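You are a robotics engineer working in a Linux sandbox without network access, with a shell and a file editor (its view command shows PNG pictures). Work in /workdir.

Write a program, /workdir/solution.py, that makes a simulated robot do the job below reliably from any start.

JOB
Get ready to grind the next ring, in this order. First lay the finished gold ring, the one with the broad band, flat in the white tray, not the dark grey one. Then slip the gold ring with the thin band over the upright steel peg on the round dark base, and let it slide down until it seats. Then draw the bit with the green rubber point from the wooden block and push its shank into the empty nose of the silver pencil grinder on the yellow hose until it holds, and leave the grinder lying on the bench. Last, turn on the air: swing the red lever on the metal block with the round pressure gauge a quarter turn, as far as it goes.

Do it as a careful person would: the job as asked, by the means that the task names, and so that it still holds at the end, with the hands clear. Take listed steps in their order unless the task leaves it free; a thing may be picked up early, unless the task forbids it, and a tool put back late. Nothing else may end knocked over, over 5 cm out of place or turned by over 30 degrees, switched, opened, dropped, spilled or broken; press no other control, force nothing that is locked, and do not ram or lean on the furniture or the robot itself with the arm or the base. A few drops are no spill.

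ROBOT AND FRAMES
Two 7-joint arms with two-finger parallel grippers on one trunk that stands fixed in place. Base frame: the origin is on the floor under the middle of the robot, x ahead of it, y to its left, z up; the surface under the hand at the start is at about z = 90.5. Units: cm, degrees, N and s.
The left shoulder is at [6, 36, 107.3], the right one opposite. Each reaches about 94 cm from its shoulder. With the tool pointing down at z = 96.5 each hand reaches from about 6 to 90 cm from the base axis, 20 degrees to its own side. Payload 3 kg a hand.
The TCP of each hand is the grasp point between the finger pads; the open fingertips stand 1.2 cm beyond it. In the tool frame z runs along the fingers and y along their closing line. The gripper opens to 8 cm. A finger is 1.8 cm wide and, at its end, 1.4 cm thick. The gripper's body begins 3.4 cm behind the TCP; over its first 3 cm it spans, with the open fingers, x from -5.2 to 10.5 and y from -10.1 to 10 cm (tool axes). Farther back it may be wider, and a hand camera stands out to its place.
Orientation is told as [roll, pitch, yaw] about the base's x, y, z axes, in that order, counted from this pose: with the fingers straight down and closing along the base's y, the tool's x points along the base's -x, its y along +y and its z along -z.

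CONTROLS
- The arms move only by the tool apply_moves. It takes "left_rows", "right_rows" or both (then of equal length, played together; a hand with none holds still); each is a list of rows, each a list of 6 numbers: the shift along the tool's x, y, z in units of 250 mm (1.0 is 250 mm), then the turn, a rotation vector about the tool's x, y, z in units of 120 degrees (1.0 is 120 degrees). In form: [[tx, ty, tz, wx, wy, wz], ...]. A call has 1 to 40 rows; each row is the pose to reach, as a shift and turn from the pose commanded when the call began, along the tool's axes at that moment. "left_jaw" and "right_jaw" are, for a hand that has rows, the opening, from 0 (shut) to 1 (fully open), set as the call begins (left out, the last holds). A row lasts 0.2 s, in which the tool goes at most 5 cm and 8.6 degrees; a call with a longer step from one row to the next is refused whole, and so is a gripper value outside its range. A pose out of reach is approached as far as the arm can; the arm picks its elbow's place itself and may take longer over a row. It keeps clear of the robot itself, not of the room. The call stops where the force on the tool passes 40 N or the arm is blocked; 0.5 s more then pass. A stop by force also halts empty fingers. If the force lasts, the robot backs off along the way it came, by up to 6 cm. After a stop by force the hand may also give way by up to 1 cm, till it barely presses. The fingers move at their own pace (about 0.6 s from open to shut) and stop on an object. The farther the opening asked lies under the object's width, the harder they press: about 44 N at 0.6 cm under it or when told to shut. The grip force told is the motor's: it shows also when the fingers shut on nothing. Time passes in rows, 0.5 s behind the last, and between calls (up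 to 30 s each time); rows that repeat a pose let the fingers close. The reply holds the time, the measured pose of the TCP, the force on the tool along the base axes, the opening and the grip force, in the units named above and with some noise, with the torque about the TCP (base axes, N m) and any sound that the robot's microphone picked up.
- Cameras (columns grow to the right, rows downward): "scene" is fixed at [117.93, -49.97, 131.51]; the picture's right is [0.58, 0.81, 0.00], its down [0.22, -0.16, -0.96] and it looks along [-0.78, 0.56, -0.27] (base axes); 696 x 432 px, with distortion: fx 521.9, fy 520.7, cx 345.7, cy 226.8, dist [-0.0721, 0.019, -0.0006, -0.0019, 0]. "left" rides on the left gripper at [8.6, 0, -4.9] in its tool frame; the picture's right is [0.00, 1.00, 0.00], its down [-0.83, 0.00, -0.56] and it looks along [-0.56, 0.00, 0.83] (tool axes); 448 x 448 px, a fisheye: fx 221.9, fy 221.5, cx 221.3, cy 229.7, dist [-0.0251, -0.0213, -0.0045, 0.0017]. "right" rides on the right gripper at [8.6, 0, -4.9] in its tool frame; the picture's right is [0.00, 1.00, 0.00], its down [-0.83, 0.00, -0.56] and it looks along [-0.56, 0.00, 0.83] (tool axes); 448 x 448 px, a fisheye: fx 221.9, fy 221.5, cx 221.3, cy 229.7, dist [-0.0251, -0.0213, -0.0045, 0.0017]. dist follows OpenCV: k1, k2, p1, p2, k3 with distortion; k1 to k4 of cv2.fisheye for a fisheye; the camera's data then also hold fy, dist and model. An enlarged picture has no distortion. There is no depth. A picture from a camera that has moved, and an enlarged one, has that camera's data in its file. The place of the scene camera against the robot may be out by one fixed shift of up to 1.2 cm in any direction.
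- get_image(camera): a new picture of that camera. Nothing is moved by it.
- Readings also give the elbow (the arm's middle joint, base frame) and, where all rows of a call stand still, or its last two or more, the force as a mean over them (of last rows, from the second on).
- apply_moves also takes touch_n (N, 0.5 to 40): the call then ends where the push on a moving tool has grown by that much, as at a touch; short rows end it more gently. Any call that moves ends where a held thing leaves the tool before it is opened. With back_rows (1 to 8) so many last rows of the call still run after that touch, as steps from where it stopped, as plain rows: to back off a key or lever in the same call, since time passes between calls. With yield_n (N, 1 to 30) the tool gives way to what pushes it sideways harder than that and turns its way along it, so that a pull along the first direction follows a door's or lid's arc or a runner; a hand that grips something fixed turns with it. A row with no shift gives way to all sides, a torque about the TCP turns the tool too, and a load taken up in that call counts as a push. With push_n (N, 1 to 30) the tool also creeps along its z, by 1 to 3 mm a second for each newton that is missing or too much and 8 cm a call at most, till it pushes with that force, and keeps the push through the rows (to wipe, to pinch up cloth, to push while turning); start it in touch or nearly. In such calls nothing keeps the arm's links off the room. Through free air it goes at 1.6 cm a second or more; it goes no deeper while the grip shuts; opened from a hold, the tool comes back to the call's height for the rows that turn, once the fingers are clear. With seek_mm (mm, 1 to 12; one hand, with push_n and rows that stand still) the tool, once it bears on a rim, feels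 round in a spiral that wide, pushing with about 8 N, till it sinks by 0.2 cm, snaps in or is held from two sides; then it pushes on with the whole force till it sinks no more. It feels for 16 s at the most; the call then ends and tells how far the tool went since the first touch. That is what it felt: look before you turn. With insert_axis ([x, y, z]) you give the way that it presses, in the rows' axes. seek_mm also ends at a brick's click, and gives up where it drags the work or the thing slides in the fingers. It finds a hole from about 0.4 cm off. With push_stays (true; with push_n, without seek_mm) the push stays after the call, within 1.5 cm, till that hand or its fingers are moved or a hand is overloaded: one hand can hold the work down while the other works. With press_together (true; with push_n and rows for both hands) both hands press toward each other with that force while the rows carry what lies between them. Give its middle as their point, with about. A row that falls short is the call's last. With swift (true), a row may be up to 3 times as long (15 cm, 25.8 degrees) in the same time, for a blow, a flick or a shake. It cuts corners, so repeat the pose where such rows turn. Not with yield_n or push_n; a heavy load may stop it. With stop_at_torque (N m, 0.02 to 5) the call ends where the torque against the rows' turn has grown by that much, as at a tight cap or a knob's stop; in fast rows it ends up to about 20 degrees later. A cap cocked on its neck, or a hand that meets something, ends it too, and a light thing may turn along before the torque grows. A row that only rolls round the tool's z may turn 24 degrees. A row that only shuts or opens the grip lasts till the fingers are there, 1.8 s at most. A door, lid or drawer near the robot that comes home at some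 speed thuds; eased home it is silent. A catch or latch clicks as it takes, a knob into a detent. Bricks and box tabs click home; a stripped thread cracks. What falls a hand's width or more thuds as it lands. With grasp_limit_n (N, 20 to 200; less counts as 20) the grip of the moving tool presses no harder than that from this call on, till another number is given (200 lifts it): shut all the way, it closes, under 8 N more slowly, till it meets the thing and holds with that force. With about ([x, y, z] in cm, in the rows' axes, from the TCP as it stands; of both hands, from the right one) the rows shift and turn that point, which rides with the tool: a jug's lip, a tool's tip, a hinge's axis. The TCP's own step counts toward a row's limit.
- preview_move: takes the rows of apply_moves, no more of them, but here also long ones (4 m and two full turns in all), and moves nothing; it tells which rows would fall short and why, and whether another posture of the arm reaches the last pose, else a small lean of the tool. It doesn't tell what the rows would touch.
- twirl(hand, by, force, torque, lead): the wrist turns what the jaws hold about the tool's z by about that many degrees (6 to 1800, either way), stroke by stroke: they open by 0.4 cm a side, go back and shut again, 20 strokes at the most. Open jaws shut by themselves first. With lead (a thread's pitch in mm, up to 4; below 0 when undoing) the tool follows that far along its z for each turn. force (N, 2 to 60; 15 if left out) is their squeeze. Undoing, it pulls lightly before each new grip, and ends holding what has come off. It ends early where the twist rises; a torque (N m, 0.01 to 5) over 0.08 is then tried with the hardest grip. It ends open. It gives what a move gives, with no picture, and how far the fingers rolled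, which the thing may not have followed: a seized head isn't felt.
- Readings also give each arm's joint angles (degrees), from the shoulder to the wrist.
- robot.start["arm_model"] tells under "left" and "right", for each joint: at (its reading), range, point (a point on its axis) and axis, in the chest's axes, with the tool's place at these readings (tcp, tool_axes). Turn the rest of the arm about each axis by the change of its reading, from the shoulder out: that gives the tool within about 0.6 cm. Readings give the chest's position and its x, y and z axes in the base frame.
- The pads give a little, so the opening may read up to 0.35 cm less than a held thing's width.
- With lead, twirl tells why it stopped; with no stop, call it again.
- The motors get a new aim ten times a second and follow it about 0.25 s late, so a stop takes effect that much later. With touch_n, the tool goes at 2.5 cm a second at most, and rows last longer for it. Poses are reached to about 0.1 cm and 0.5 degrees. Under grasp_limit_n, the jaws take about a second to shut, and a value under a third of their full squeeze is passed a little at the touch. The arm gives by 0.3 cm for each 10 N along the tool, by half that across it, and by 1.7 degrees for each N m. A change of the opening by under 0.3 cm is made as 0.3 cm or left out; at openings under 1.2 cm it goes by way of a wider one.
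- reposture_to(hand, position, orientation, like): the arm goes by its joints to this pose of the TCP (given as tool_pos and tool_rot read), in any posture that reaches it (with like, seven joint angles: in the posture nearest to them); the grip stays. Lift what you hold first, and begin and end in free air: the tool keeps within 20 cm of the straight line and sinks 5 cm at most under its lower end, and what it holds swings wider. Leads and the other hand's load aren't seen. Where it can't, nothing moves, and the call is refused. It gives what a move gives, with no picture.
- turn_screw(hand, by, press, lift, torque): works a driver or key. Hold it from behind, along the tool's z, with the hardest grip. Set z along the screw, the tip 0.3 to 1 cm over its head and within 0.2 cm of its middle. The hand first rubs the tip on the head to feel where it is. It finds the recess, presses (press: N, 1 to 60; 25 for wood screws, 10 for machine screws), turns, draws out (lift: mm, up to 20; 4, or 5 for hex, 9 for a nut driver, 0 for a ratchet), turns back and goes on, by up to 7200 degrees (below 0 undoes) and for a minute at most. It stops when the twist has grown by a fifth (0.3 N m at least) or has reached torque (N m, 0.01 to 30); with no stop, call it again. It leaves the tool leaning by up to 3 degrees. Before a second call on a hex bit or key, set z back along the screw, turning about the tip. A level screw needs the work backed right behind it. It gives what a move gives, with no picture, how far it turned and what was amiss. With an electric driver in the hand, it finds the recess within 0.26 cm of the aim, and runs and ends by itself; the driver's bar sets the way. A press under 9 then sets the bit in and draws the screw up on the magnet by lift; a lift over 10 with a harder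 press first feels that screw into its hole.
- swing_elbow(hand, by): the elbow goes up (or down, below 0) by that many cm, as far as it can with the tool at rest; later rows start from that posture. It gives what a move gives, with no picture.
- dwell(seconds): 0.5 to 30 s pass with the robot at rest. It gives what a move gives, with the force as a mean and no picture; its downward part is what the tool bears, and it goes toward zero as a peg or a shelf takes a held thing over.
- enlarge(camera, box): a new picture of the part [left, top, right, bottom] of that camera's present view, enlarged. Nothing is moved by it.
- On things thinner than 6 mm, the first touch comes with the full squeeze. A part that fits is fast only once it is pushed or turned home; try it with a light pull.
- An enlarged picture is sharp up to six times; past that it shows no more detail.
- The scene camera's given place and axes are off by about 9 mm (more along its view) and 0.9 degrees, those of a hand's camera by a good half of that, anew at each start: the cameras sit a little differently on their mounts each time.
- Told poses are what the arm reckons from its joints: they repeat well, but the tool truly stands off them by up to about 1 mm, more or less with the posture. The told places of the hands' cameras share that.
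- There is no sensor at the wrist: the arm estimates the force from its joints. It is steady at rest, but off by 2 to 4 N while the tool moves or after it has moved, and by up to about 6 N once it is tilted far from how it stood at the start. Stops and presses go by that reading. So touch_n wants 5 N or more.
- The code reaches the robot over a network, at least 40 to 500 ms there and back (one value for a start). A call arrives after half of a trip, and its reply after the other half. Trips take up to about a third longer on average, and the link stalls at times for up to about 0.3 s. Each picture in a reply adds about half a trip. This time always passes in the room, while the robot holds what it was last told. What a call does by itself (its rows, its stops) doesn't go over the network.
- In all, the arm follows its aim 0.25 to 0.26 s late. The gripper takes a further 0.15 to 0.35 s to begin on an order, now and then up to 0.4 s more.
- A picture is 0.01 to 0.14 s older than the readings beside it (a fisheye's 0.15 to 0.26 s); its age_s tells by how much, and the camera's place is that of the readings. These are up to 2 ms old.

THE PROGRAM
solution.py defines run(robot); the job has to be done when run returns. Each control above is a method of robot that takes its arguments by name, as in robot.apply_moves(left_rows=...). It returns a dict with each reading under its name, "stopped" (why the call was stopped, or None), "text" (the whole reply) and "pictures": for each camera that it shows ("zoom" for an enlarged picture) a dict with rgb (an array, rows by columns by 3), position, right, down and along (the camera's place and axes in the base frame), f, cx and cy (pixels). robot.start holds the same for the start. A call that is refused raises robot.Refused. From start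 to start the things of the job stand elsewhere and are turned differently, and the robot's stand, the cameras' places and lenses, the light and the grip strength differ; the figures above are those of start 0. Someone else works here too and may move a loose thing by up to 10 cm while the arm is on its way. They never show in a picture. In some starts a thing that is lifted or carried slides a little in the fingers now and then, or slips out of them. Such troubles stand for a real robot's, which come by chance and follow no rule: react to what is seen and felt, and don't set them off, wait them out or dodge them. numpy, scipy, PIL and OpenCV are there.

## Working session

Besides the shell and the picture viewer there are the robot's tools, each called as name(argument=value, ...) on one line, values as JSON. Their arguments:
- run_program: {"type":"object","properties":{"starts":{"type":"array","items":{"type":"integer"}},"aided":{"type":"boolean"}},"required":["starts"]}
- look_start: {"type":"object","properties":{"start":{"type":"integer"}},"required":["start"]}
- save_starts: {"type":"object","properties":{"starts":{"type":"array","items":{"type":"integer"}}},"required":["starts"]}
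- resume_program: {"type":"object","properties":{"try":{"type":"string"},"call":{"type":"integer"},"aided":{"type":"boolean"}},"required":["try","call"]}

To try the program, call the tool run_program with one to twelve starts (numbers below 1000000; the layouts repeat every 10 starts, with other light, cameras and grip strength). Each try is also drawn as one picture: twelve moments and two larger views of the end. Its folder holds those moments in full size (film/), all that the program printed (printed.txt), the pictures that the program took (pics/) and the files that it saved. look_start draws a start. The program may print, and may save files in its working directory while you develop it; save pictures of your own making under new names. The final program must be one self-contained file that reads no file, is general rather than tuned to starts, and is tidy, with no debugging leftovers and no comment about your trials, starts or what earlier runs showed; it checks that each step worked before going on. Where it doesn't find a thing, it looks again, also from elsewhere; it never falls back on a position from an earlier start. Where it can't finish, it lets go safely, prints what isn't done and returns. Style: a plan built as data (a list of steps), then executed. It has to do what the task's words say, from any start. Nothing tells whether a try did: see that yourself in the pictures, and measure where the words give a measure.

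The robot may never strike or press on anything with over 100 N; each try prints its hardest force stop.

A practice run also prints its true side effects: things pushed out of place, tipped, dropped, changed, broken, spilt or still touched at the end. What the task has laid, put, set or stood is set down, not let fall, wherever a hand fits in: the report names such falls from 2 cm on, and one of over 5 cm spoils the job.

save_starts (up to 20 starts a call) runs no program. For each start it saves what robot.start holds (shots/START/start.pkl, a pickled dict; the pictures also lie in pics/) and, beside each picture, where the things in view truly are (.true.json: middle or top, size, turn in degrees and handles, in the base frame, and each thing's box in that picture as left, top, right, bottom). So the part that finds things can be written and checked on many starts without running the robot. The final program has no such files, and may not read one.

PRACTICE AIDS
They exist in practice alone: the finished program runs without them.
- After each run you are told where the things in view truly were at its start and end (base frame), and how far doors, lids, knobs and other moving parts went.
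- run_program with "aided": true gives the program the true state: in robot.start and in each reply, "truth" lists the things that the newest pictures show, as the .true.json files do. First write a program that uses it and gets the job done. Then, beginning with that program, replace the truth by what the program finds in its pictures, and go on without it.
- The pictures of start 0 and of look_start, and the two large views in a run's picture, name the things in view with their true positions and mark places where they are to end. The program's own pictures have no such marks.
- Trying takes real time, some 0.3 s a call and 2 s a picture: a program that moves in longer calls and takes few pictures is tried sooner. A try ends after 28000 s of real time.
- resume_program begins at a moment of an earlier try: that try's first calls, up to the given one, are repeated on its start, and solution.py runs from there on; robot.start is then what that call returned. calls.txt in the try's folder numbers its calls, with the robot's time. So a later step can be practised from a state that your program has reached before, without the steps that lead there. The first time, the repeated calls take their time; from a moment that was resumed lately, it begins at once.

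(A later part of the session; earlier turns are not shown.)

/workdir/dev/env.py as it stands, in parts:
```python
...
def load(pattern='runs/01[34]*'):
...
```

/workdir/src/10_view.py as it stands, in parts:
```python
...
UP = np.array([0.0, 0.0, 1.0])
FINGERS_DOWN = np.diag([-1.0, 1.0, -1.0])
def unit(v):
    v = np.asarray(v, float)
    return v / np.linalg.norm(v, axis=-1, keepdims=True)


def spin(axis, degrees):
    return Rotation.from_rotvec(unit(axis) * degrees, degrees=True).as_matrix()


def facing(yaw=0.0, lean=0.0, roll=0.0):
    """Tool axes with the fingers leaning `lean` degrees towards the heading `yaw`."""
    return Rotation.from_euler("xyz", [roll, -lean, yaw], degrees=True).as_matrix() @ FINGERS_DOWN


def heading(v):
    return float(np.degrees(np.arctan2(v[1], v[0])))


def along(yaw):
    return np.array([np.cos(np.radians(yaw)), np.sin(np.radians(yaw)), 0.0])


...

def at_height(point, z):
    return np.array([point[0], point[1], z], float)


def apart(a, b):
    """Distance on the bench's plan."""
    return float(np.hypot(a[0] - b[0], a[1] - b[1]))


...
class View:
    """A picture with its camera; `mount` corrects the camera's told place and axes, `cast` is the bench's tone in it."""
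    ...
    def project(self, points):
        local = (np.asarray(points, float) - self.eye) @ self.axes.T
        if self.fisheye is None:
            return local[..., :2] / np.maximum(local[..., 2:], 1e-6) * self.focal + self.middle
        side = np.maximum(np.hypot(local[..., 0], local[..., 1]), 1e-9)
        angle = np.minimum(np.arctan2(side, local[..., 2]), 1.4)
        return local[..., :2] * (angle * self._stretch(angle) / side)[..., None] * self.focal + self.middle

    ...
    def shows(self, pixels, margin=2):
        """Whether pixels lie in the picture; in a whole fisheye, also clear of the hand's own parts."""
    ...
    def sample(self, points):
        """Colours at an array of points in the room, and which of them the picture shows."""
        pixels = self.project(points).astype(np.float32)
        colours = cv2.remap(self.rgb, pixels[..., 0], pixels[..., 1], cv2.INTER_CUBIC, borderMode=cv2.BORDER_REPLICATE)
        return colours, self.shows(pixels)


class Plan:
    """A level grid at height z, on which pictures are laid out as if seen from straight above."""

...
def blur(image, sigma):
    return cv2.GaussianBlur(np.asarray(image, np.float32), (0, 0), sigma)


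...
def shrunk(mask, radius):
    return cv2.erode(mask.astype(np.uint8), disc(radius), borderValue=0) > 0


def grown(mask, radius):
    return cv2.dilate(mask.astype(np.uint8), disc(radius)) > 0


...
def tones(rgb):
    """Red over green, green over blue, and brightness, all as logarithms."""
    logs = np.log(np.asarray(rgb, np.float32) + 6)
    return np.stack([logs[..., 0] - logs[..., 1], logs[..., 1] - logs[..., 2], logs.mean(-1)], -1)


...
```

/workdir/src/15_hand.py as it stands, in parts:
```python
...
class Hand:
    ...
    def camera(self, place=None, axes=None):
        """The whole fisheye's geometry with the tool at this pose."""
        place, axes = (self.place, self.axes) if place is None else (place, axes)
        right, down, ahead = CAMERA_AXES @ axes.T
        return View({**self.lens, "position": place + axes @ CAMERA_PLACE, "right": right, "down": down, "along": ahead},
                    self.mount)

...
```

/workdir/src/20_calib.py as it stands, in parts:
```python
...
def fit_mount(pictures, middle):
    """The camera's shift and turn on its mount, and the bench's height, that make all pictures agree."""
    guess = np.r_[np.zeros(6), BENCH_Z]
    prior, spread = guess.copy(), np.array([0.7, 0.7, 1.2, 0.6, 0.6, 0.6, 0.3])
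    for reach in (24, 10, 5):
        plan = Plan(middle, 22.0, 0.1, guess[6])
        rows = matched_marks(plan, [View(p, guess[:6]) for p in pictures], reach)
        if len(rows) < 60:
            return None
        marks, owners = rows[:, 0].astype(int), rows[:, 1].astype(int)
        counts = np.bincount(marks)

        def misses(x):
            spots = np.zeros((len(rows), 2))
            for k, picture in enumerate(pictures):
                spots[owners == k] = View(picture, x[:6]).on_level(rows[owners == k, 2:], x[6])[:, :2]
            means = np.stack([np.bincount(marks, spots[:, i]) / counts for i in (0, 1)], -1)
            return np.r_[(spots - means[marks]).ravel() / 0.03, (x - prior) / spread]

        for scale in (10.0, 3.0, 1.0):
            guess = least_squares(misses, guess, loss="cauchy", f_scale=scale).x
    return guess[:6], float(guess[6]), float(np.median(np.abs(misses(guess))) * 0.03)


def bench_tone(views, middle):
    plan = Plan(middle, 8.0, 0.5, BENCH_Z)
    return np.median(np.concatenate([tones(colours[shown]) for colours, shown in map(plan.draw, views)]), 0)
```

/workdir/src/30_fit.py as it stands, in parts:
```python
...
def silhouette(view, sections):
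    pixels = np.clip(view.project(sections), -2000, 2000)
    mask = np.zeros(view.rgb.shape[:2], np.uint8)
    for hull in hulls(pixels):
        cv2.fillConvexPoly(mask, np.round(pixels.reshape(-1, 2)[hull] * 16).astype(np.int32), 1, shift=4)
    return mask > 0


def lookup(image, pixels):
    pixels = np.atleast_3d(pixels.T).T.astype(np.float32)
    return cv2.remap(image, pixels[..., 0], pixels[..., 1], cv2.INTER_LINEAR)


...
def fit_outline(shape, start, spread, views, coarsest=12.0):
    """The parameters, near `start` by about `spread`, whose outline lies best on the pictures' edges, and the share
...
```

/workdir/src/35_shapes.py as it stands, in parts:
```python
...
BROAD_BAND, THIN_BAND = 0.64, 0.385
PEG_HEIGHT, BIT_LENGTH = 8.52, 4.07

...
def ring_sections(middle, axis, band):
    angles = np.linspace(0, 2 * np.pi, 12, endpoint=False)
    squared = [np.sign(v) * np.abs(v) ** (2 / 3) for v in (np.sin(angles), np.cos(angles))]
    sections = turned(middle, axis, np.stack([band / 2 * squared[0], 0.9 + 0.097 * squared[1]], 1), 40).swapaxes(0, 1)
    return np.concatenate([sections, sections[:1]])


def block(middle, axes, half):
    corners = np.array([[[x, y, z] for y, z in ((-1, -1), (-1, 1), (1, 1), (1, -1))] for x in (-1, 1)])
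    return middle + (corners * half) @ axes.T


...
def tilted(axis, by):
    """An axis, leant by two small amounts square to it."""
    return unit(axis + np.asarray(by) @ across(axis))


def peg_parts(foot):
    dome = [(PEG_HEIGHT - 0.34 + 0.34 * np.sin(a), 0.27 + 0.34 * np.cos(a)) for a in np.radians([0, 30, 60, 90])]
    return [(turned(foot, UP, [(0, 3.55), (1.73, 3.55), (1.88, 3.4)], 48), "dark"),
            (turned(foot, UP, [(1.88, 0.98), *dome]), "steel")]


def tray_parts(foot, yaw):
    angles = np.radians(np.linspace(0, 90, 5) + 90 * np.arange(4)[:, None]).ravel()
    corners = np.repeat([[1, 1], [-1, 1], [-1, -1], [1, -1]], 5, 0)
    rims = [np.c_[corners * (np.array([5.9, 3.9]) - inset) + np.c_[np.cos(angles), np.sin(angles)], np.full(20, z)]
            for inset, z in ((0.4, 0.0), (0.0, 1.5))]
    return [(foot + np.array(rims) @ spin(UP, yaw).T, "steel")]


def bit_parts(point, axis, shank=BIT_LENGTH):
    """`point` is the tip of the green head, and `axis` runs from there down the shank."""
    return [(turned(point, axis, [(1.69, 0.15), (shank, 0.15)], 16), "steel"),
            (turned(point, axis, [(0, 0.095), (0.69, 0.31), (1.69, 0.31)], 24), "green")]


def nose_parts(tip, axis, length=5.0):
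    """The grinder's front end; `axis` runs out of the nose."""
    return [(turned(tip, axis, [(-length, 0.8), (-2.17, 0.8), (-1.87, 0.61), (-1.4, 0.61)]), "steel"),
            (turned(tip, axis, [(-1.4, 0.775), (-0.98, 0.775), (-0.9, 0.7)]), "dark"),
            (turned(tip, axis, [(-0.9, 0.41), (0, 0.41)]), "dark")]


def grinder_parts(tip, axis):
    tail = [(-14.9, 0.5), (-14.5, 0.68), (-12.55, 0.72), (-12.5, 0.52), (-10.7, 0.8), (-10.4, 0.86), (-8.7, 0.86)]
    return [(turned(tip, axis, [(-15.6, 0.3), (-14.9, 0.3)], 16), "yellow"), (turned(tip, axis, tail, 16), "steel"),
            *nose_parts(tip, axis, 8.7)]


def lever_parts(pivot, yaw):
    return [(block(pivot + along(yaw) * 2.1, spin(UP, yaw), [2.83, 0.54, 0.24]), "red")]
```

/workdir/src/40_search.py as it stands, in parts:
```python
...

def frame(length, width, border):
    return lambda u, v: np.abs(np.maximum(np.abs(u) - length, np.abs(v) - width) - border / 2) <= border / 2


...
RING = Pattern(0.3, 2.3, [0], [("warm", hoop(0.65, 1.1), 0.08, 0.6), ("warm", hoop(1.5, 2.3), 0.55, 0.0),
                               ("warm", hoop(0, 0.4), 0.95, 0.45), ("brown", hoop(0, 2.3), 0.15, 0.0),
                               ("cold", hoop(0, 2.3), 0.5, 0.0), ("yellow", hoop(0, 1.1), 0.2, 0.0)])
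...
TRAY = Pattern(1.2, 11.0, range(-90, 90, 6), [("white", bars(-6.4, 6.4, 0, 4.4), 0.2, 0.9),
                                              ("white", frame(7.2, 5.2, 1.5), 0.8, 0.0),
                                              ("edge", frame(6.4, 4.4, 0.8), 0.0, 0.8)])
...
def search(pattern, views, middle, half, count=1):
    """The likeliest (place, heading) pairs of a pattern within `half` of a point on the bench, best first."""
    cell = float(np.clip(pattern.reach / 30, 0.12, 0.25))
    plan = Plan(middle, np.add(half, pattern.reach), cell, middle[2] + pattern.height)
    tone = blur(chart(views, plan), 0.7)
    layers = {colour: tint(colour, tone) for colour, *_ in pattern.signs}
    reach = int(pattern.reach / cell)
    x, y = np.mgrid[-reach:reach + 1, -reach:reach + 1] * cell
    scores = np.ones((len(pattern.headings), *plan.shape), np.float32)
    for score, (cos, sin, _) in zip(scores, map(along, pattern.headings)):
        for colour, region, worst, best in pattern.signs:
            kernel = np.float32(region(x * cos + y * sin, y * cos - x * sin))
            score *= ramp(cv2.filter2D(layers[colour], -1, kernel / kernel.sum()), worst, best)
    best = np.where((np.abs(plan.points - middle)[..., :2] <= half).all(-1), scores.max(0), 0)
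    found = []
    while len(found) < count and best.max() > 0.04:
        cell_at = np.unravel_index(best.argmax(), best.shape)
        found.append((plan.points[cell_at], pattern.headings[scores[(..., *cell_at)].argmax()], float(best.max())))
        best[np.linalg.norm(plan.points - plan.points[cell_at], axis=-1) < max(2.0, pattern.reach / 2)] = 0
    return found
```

```bash
cd /workdir; git init -q 2>/dev/null; mkdir -p dev/old; cp -r src dev/old/src_e9
cat > src/00_head.py <<'E'
"""Gets the bench ready for grinding: lays the broad ring in the white tray, slips the thin ring over the peg, pushes
the green bit into the pencil grinder and turns on the air. Units are cm, degrees and N, in the robot's base frame."""

import copy
from collections import namedtuple

import cv2
import numpy as np
from scipy.optimize import least_squares
from scipy.spatial.transform import Rotation

BENCH_Z = 90.5


class Setback(Exception):
    """Something didn't work out this time."""


def require(condition, otherwise):
    if not condition:
        raise Setback(otherwise)


E
python3 - <<'E'
s=open('src/10_view.py').read()
s=s.replace('''def at_height(''','''def frame_of(first, second):
    """Axes whose x lies along `first` and whose y lies as near to `second` as it can."""
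    third = unit(np.cross(first, second))
    return np.stack([unit(first), np.cross(third, unit(first)), third], 1)


def turn_onto(start, goal):
    """The least turn that brings one direction onto another."""
    return Rotation.align_vectors([goal], [start])[0].as_matrix()


def at_height(''')
open('src/10_view.py','w').write(s)
s=open('src/35_shapes.py').read()
s=s.replace("def bit_parts(point, axis, shank=BIT_LENGTH):","def bit_parts(point, axis, length):").replace("(shank, 0.15)","(length, 0.15)").replace("1.69","BIT_HEAD").replace("PEG_HEIGHT, BIT_LENGTH = 8.52, 4.07","PEG_HEIGHT = 8.52\nBIT_HEAD, BIT_LENGTH = 1.68, 4.07")
open('src/35_shapes.py','w').write(s)
E
rm src/37_bit.py
cat > src/45_measure.py <<'E'
# ---------------------------------------------------------------- measuring the things
# Each of these starts from a guess, and gives None where the pictures don't show the thing near it.

Ring = namedtuple("Ring", "middle axis band")
Rod = namedtuple("Rod", "tip axis")
Placed = namedtuple("Placed", "place yaw")


def pixels_for(length, view, point):
    return length * view.focal[0] / np.linalg.norm(point - view.eye)


def measure_ring(view, foot, axis=UP, hidden=(), shift=0.3, rise=0.15, tilt=0.02):
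    """The gold ring whose lower face lies about at `foot`."""
    def ring(x):
        return Ring(x[:3] + axis * x[3] / 2, tilted(axis, x[4:]), x[3])

    x = [*foot, BROAD_BAND, 0, 0]
    for reach in (0.6 * max(shift, rise), 0.08):
        x, support = fit_outline(lambda x: [(ring_sections(*ring(x)), "gold"), *hidden], x,
                                 [shift, shift, rise, 0.05, tilt, tilt], [view], pixels_for(reach, view, foot))
    return ring(x) if support > 0.6 else None


def same_band(ring, band):
    return abs(ring.band - band) < abs(ring.band - (BROAD_BAND + THIN_BAND - band))


def stub_heading(view, ring):
    """Which way the ring's casting stub points; if it doesn't show beside the band, it is in line with the view."""
    headings = np.arange(0, 360, 4)
    points = ring.middle + np.array([[along(h) * radius for radius in (1.08, 1.12, 1.16)] for h in headings])
    band = grown(silhouette(view, ring_sections(*ring)), 3).astype(np.float32)
    gold = (view.tint("gold", points) * (1 - lookup(band, view.project(points)))).mean(1)
    score = gold + np.roll(gold, 1)
    return float(headings[score.argmax()]) if score.max() > 0.5 else heading(ring.middle - view.eye)


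def measure_peg(view, foot, hidden=(), reach=0.7):
    foot, support = fit_outline(lambda x: [*peg_parts(x), *hidden], foot, [reach, reach, 0.2], [view],
                                pixels_for(0.7 * reach, view, foot))
    return foot if support > 0.65 else None


def measure_tray(view, foot, yaw):
    x, support = fit_outline(lambda x: tray_parts(x[:3], x[3]), [*foot, yaw], [0.6, 0.6, 0.15, 4], [view],
                             pixels_for(0.5, view, foot))
    return Placed(x[:3], x[3]) if support > 0.8 else None


def green_spot(views):
    """Where the rays to the largest green patch of each picture cross."""
    squares, sums = np.zeros((3, 3)), np.zeros(3)
    for view in views:
        green = shrunk(tint("green", tones(blur(view.rgb, 1.5)) - view.cast) > 0.6, 2)
        count, _, stats, middles = cv2.connectedComponentsWithStats(np.uint8(green))
        if count < 2:
            return None
        ray = view.rays(middles[1 + stats[1:, cv2.CC_STAT_AREA].argmax()])
        square = np.eye(3) - np.outer(ray, ray)
        squares, sums = squares + square, sums + square @ view.eye
    return np.linalg.solve(squares, sums)


def measure_bit(views, middle, axes, shift=0.2, tilt=0.05):
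    """The bit whose green head lies about at `middle`, with its shank about along one of these axes."""
    def fit(axis):
        x, support = fit_outline(lambda x: bit_parts(x[:3], tilted(axis, x[3:]), 2.9), [*(middle - axis * 0.95), 0, 0],
                                 [shift] * 3 + [tilt] * 2, views, pixels_for(0.2, views[0], middle))
        return support, Rod(x[:3], tilted(axis, x[3:]))

    support, bit = max(map(fit, axes), key=lambda fitted: fitted[0])
    return bit if support > 0.6 else None


def window(image, rows, columns, cell):
    """For each pixel, the mean over a box that reaches so far from it (cm, from and to) along rows and columns."""
    reach = int(np.abs([rows, columns]).max() / cell) + 1
    steps = np.arange(-reach, reach + 1) * cell
    kernel = np.outer(*[(steps >= low - cell / 2) & (steps <= high + cell / 2) for low, high in (rows, columns)])
    return cv2.filter2D(image, -1, np.float32(kernel / kernel.sum()), borderType=cv2.BORDER_REPLICATE)


def measure_held_bit(view, bit):
    """The bit between the fingers; it and the view are in the tool's frame. The pads hide the head's sides, so its
    point, its shoulder and the shank's end are sought, and the bit's length tells how far they are from the camera."""
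    cell, sideways = 0.0125, np.array([0.0, 1.0, 0.0])
    slant = np.degrees(np.arctan2(bit.axis[0], bit.axis[2]))
    lengths, widths = np.arange(-1.2, 5.6, cell), np.arange(-0.5, 0.5, cell)
    strip = bit.tip + lengths[:, None, None] * bit.axis + widths[:, None] * sideways

    def mean(image, rows, columns=(0, 0)):
        return window(image, rows, columns, cell)

    green = view.tint("green", strip)
    ends, sides = np.log1p(np.abs(np.gradient(blur(tones(view.sample(strip)[0])[..., 2], 1.0))) / 0.02)
    shank = np.sqrt(np.abs(mean(sides, (0, 0), (-0.15, -0.14)) * mean(sides, (0, 0), (0.14, 0.15))))
    step = mean(green, (0, 0.15), (-0.05, 0.05)) - mean(green, (-0.15, 0), (-0.05, 0.05))
    scores = [mean(green, (0.2, 1.4), (-0.2, 0.2)) - mean(green, (-0.8, -0.1), (-0.1, 0.1)) + step,
              mean(green, (-1.0, -0.2), (-0.3, 0.3)) - step,
              mean(shank, (-1.5, -0.1)) - mean(shank, (0.05, 0.35)) + 0.5 * mean(ends, (0, 0), (-0.08, 0.08))]
    point, shoulder = (lengths[score.max(1).argmax()] for score in scores[:2])
    scores[2][np.abs(lengths - point - (shoulder - point) * BIT_LENGTH / BIT_HEAD) > 0.45] = 0
    rays = unit([strip[np.unravel_index(score.argmax(), score.shape)] - view.eye for score in scores])

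    def misses(x):
        outward, _, axis = spin(sideways, x[3]).T
        rims = x[:3] + np.outer([0, BIT_HEAD, BIT_LENGTH], axis) + np.outer([-0.095, 0.31, 0.15] * np.sign(rays @ axis), outward)
        off = np.cross(rims - view.eye, rays) / 0.015
        return np.r_[off[:, 1], off[2, [0, 2]], (x[3] - slant) / 4]

    fit = least_squares(misses, [*bit.tip, slant])
    good = fit.cost < 1.5 and min(score.max() for score in scores) > 1.2
    return Rod(fit.x[:3], spin(sideways, fit.x[3])[:, 2]) if good else None


def measure_grinder(view, tip, yaw):
    x, support = fit_outline(lambda x: grinder_parts(x[:3], tilted(along(yaw), x[3:])), [*tip, 0, 0],
                             [0.6, 0.6, 0.15, 0.04, 0.02], [view], pixels_for(0.45, view, tip))
    return Rod(x[:3], tilted(along(yaw), x[3:])) if support > 0.6 else None


def measure_nose(view, guesses):
    def fit(nose):
        x, support = fit_outline(lambda x: nose_parts(x[:3], tilted(nose.axis, x[3:])), [*nose.tip, 0, 0],
                                 [0.3, 0.3, 0.3, 0.04, 0.04], [view], pixels_for(0.22, view, nose.tip))
        return support, Rod(x[:3], tilted(nose.axis, x[3:]))

    support, nose = max(map(fit, guesses), key=lambda fitted: fitted[0])
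    return nose if support > 0.55 else None


def bare_shank(view, nose):
    """How much shank shows between the nose and a green head in line with it."""
    lengths, side = np.arange(0.2, 3.0, 0.02), unit(np.cross(nose.axis, nose.tip - view.eye))
    line = nose.tip + lengths[:, None, None] * nose.axis + np.linspace(-0.15, 0.15, 5)[:, None] * side
    running = np.cumsum(view.tint("green", line).mean(1) - 0.5)
    return lengths[running.argmin()] if running[running.argmin():].max() - running.min() > 8 else np.inf


def measure_lever(view, middle, yaw):
    """The lever's pivot, told by the bare screw on it, and the way it points from there."""
    x, support = fit_outline(lambda x: lever_parts(x[:3], x[3]), [*middle, yaw], [0.7, 0.7, 0.2, 6], [view],
                             pixels_for(0.6, view, middle))
    ends = [Placed(x[:3] - along(way) * 2.1, way) for way in (x[3], x[3] + 180)]
    reds = [view.tint("red", Plan(end.place, 0.2, 0.05, x[2] + 0.3).points).mean() for end in ends]
    return ends[int(np.argmin(reds))] if support > 0.75 and abs(reds[0] - reds[1]) > 0.2 else None


E
python3 - <<'E'
s=open('src/35_shapes.py').read()
s=s.replace('''def lever_parts(pivot, yaw):
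    return [(block(pivot + along(yaw) * 2.1, spin''','''def lever_parts(middle, yaw):
    return [(block(middle, spin''')
open('src/35_shapes.py','w').write(s)
s=open('src/10_view.py').read()
s=s.replace('''        return colours, self.shows(pixels)
''','''        return colours, self.shows(pixels)

    def tint(self, colour, points):
        return tint(colour, tones(self.sample(points)[0]) - self.cast)
''')
open('src/10_view.py','w').write(s)
s=open('src/40_search.py').read()
s=s.replace("found.append((plan.points[cell_at], pattern.headings[scores[(..., *cell_at)].argmax()], float(best.max())))","found.append((plan.points[cell_at], pattern.headings[scores[(..., *cell_at)].argmax()]))").replace("best.max() > 0.04","best.max() > 0.12")
s=s.replace("def frame(","def border(").replace(", frame(",", border(").replace("width, border):","width, breadth):").replace("- border / 2) <= border / 2","- breadth / 2) <= breadth / 2")
open('src/40_search.py','w').write(s)
E
rm src/15_hand.py
cat > src/50_hand.py <<'E'
# ---------------------------------------------------------------- the hands

CAMERA_AXES = np.array([[0.0, 1.0, 0.0], [-0.827, 0.0, -0.5622], [-0.5622, 0.0, 0.827]])
STILL = [[0.0] * 6] * 3
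CLEAR = 11.5  # over the bench, the height of a TCP whose fingers pass over the peg
WIDTHS = {"ring": (1.75, 2.35), "bit": (0.35, 0.75), "grinder": (1.25, 1.75)}

# What each hand covers: where it waits, the middle and half size of its part of the bench, and the places and
# leans from which its camera overlooks that part.
Beat = namedtuple("Beat", "rest middle half stations")
BEATS = {"left": Beat((52, 34, 112), (53, 21), (23, 39),
                      [((44, 44, 116), -10), ((44, 20, 116), -10), ((44, -2, 116), -10), ((68, 8, 116), 5), ((64, 36, 116), 5)]),
         "right": Beat((42, -30, 122), (62, -14), (24, 26), [((50, -12, 116), -5), ((62, -16, 116), 8)])}
OTHER_STANDPOINTS = [(0, 0, 0), (4, 6, -2), (-4, -3, 1)]
# The (yaw, lean, roll) of the tool and the camera's distance for the pictures that show how the camera is mounted.
MOUNT_POSES = [((-70, 0, 0), 24), ((-30, -30, 0), 22), ((0, -5, 22), 25), ((0, -15, 0), 32), ((0, 12, 0), 26),
               ((0, -5, -22), 25), ((70, 0, 0), 24)]


class Hand:
    """One arm with its gripper and camera."""

    def __init__(self, robot, side, readings):
        self.robot, self.side, self.readings, self.beat = robot, side, readings, BEATS[side]
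        self.lens = robot.start["pictures"][side]
        self.eye = self.to_tool(self.lens["position"])
        self.mount, self.cast, self.bench = None, 0.0, BENCH_Z
        self.overview, self.surveys = [], 0
        self.load, self.taken_at = None, None

    def reading(self, name):
        return np.array(self.readings[f"{self.side}_{name}"], float)

    @property
    def place(self):
        return self.reading("tool_pos")

    @property
    def axes(self):
        return Rotation.from_euler("xyz", self.reading("tool_rot"), degrees=True).as_matrix() @ FINGERS_DOWN

    @property
    def width(self):
        return float(self.reading("width"))

    def to_tool(self, points):
        return (np.asarray(points, float) - self.place) @ self.axes

    def from_tool(self, points):
        return self.place + np.asarray(points, float) @ self.axes.T

    def over(self, point, height):
        """The point at this height over the bench."""
        return at_height(point, self.bench + height)

    def rows(self, places, axes=None, stride=4.0, turn=7.5):
        """Rows along straight lines through these places, turning to `axes` on the way to the first."""
        swing = Rotation.from_matrix(np.eye(3) if axes is None else self.axes.T @ axes).as_rotvec(degrees=True)
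        rows, start = [], np.zeros(6)
        for goal in (np.r_[self.to_tool(place), swing] for place in places):
            count = int(np.ceil(max(1, np.linalg.norm((goal - start)[:3]) / stride, np.linalg.norm((goal - start)[3:]) / turn)))
            rows += (np.linspace(start, goal, count + 1)[1:] / np.repeat([25, 120], 3)).tolist()
            start = goal
        return rows

    def play(self, rows, opening=None, **options):
        options[f"{self.side}_rows"] = rows
        if opening is not None:
            options[f"{self.side}_jaw"] = opening / 8
        reply = self.robot.apply_moves(**options)
        self.readings.update(reply)
        return reply

    def move(self, place, axes=None, stride=4.0, turn=7.5, **options):
        """A straight move; returns why it stopped early, if it did."""
        rows = self.rows([place], axes, stride, turn)
        for _ in range(len(rows) // 39):
            stopped = self.play(rows[:39], **options)["stopped"]
            if stopped:
                return stopped
            rows = self.rows([place], axes, stride, turn)
        return self.play(rows[:39] + rows[:39][-1:], **options)["stopped"]

    def go(self, place, axes=None, **options):
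        """A straight move that has to arrive."""
        stopped = self.move(place, axes, **options)
        require(not stopped, f"the {self.side} hand stopped: {stopped}")
        require(np.linalg.norm(self.place - place) < 0.6, f"the {self.side} hand can't reach {np.round(place)}")

    def settle(self, place, axes=None, **options):
        for _ in range(3):
            self.go(place, axes, **options)
            if np.linalg.norm(self.place - place) < 0.03:
                break

    def feel(self, place, touch=6.0, stride=0.25):
        """Creeps towards a place; returns whether it touched something on the way."""
        return bool(self.move(place, stride=stride, touch_n=touch))

    def rise(self):
        if self.place[2] < self.bench + CLEAR - 0.3:
            self.go(self.over(self.place, CLEAR), stride=2.0)

    def travel(self, place, axes=None, **options):
        """To a place in the free air above the bench, by way of a clear height."""
        self.rise()
        self.go(place, axes, stride=2.5 if self.load else 4.0, **options)

    def park(self):
        if apart(self.place, self.beat.rest) > 1:
            self.go(self.over(self.place, max(CLEAR + 5, self.place[2] - self.bench)))
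            self.travel(np.array(self.beat.rest, float), facing())

    def holds(self, thing):
        return self.load == thing and WIDTHS[thing][0] < self.width < WIDTHS[thing][1]

    def take(self, thing):
        self.play(STILL, 0.0)
        self.load, self.taken_at = thing, (self.place, self.axes)
        require(self.holds(thing), f"the fingers didn't close on the {thing}")

    def release(self):
        self.play(STILL, self.width + 1.3)
        self.load = None

    def set_down(self, place, axes):
        """Lowers the load, from above, till it is borne about where this pose puts it, and lets go."""
        self.travel(self.over(place, CLEAR), axes, turn=5.0)
        self.feel(place + UP * 1.2, touch=8.0, stride=0.5) or self.feel(place - UP * 1.0)
        held = self.holds(self.load)
        self.release()
        self.rise()
        return held

    def put_back(self):
        """Leaves the hand empty, with whatever it still holds set down where it was taken."""
        if self.load and self.width > 0.15:
            self.set_down(*self.taken_at)
        self.load = None

    def take_picture(self, box=None):
        if box is None:
            picture = self.robot.get_image(camera=self.side)["pictures"][self.side]
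        else:
            picture = self.robot.enlarge(camera=self.side, box=box)["pictures"]["zoom"]
        return View({**picture, "position": self.from_tool(self.eye)}, self.mount, self.cast)

    def look(self, point, radius):
        """An enlarged picture of what lies within `radius` of a point."""
        right, down, ahead = CAMERA_AXES @ self.axes.T
        whole = View({**self.lens, "position": self.from_tool(self.eye), "right": right, "down": down, "along": ahead}, self.mount)
        half = int(np.clip(whole.focal[0] * np.arctan2(radius, np.linalg.norm(point - whole.eye)), 24, 125))
        u, v = np.clip(np.round(whole.project(point)), half, len(whole.rgb) - half).astype(int).tolist()
        return self.take_picture([u - half, v - half, u + half, v + half])

    def calibrate(self):
        """Learns how the camera sits on the hand, the bench's height and its tone, from several looks at one spot."""
        spot, pictures = self.over(np.add(self.beat.middle, (0, 0) if self.side == "left" else (-10, -2)), 0), []
        for angles, distance in MOUNT_POSES:
            axes = facing(*angles)
            ray = unit(CAMERA_AXES[2] - 0.14 * CAMERA_AXES[1])
            self.travel(spot - axes @ (self.eye + ray * distance), axes)
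            pictures.append(self.take_picture([106, 85, 336, 315]).picture)
        self.mount, self.bench = fit_mount(pictures, spot)
        self.cast = bench_tone([View(picture, self.mount) for picture in pictures], spot)

    def survey(self):
        """Overlooks the hand's part of the bench, each time from other standpoints."""
        shift, views = OTHER_STANDPOINTS[self.surveys % len(OTHER_STANDPOINTS)], []
        self.surveys += 1
        for station, lean in self.beat.stations:
            self.travel(np.add(station, shift, dtype=float), facing(0, lean))
            views.append(self.take_picture())
        self.overview = views

    def likely(self, pattern, count=1, beyond=0.0):
        """Where the last survey shows a pattern in the hand's part of the bench, stretched ahead by `beyond`."""
        stretch = np.array([beyond / 2, 0])
        return search(pattern, self.overview, self.over(self.beat.middle + stretch, 0), self.beat.half + stretch, count)

    def find(self, name, pattern, confirm, beyond=0.0):
        """What `confirm` makes of the first likely place at which it sees the thing from close by."""
        for _ in OTHER_STANDPOINTS:
            if not self.overview:
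                self.survey()
            for place, yaw in self.likely(pattern, 4 if pattern is RING else 2, beyond):
                found = confirm(place, yaw)
                if found is not None:
                    return found
            self.overview = []
        raise Setback(f"the {name} can't be found")

    def spot(self, pattern, point, radius, play):
        """A close look at a point, and the pattern's place and heading within `play` of it, if it shows there."""
        view = self.look(point, radius)
        for place, yaw in search(pattern, [view], self.over(point, 0), play):
            return view, place, yaw
        return view, None, None


E
python3 - <<'E'
s=open('src/20_calib.py').read()
s=s.replace('''        if len(rows) < 60:
            return None
''','''        require(len(rows) >= 60, "the bench shows too few marks")
''').replace('''    return guess[:6], float(guess[6]), float(np.median(np.abs(misses(guess))) * 0.03)
''','''    require(np.median(np.abs(misses(guess))) < 3, "the pictures of the bench don't agree")
    return guess[:6], float(guess[6])
''')
open('src/20_calib.py','w').write(s)
E
python3 -c "
import pickle,glob
for f in sorted(glob.glob('runs/01[34]*/cal.pkl')): print([round(v[2],3) for v in pickle.load(open(f,'rb')).values()],end=' ')"
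```

```text
[0.024, 0.026] [0.024, 0.022] [0.026, 0.023] [0.025, 0.029] [0.017, 0.03] [0.02, 0.019] [0.024, 0.021] [0.023, 0.027] [0.021, 0.02] [0.034, 0.031] 
```

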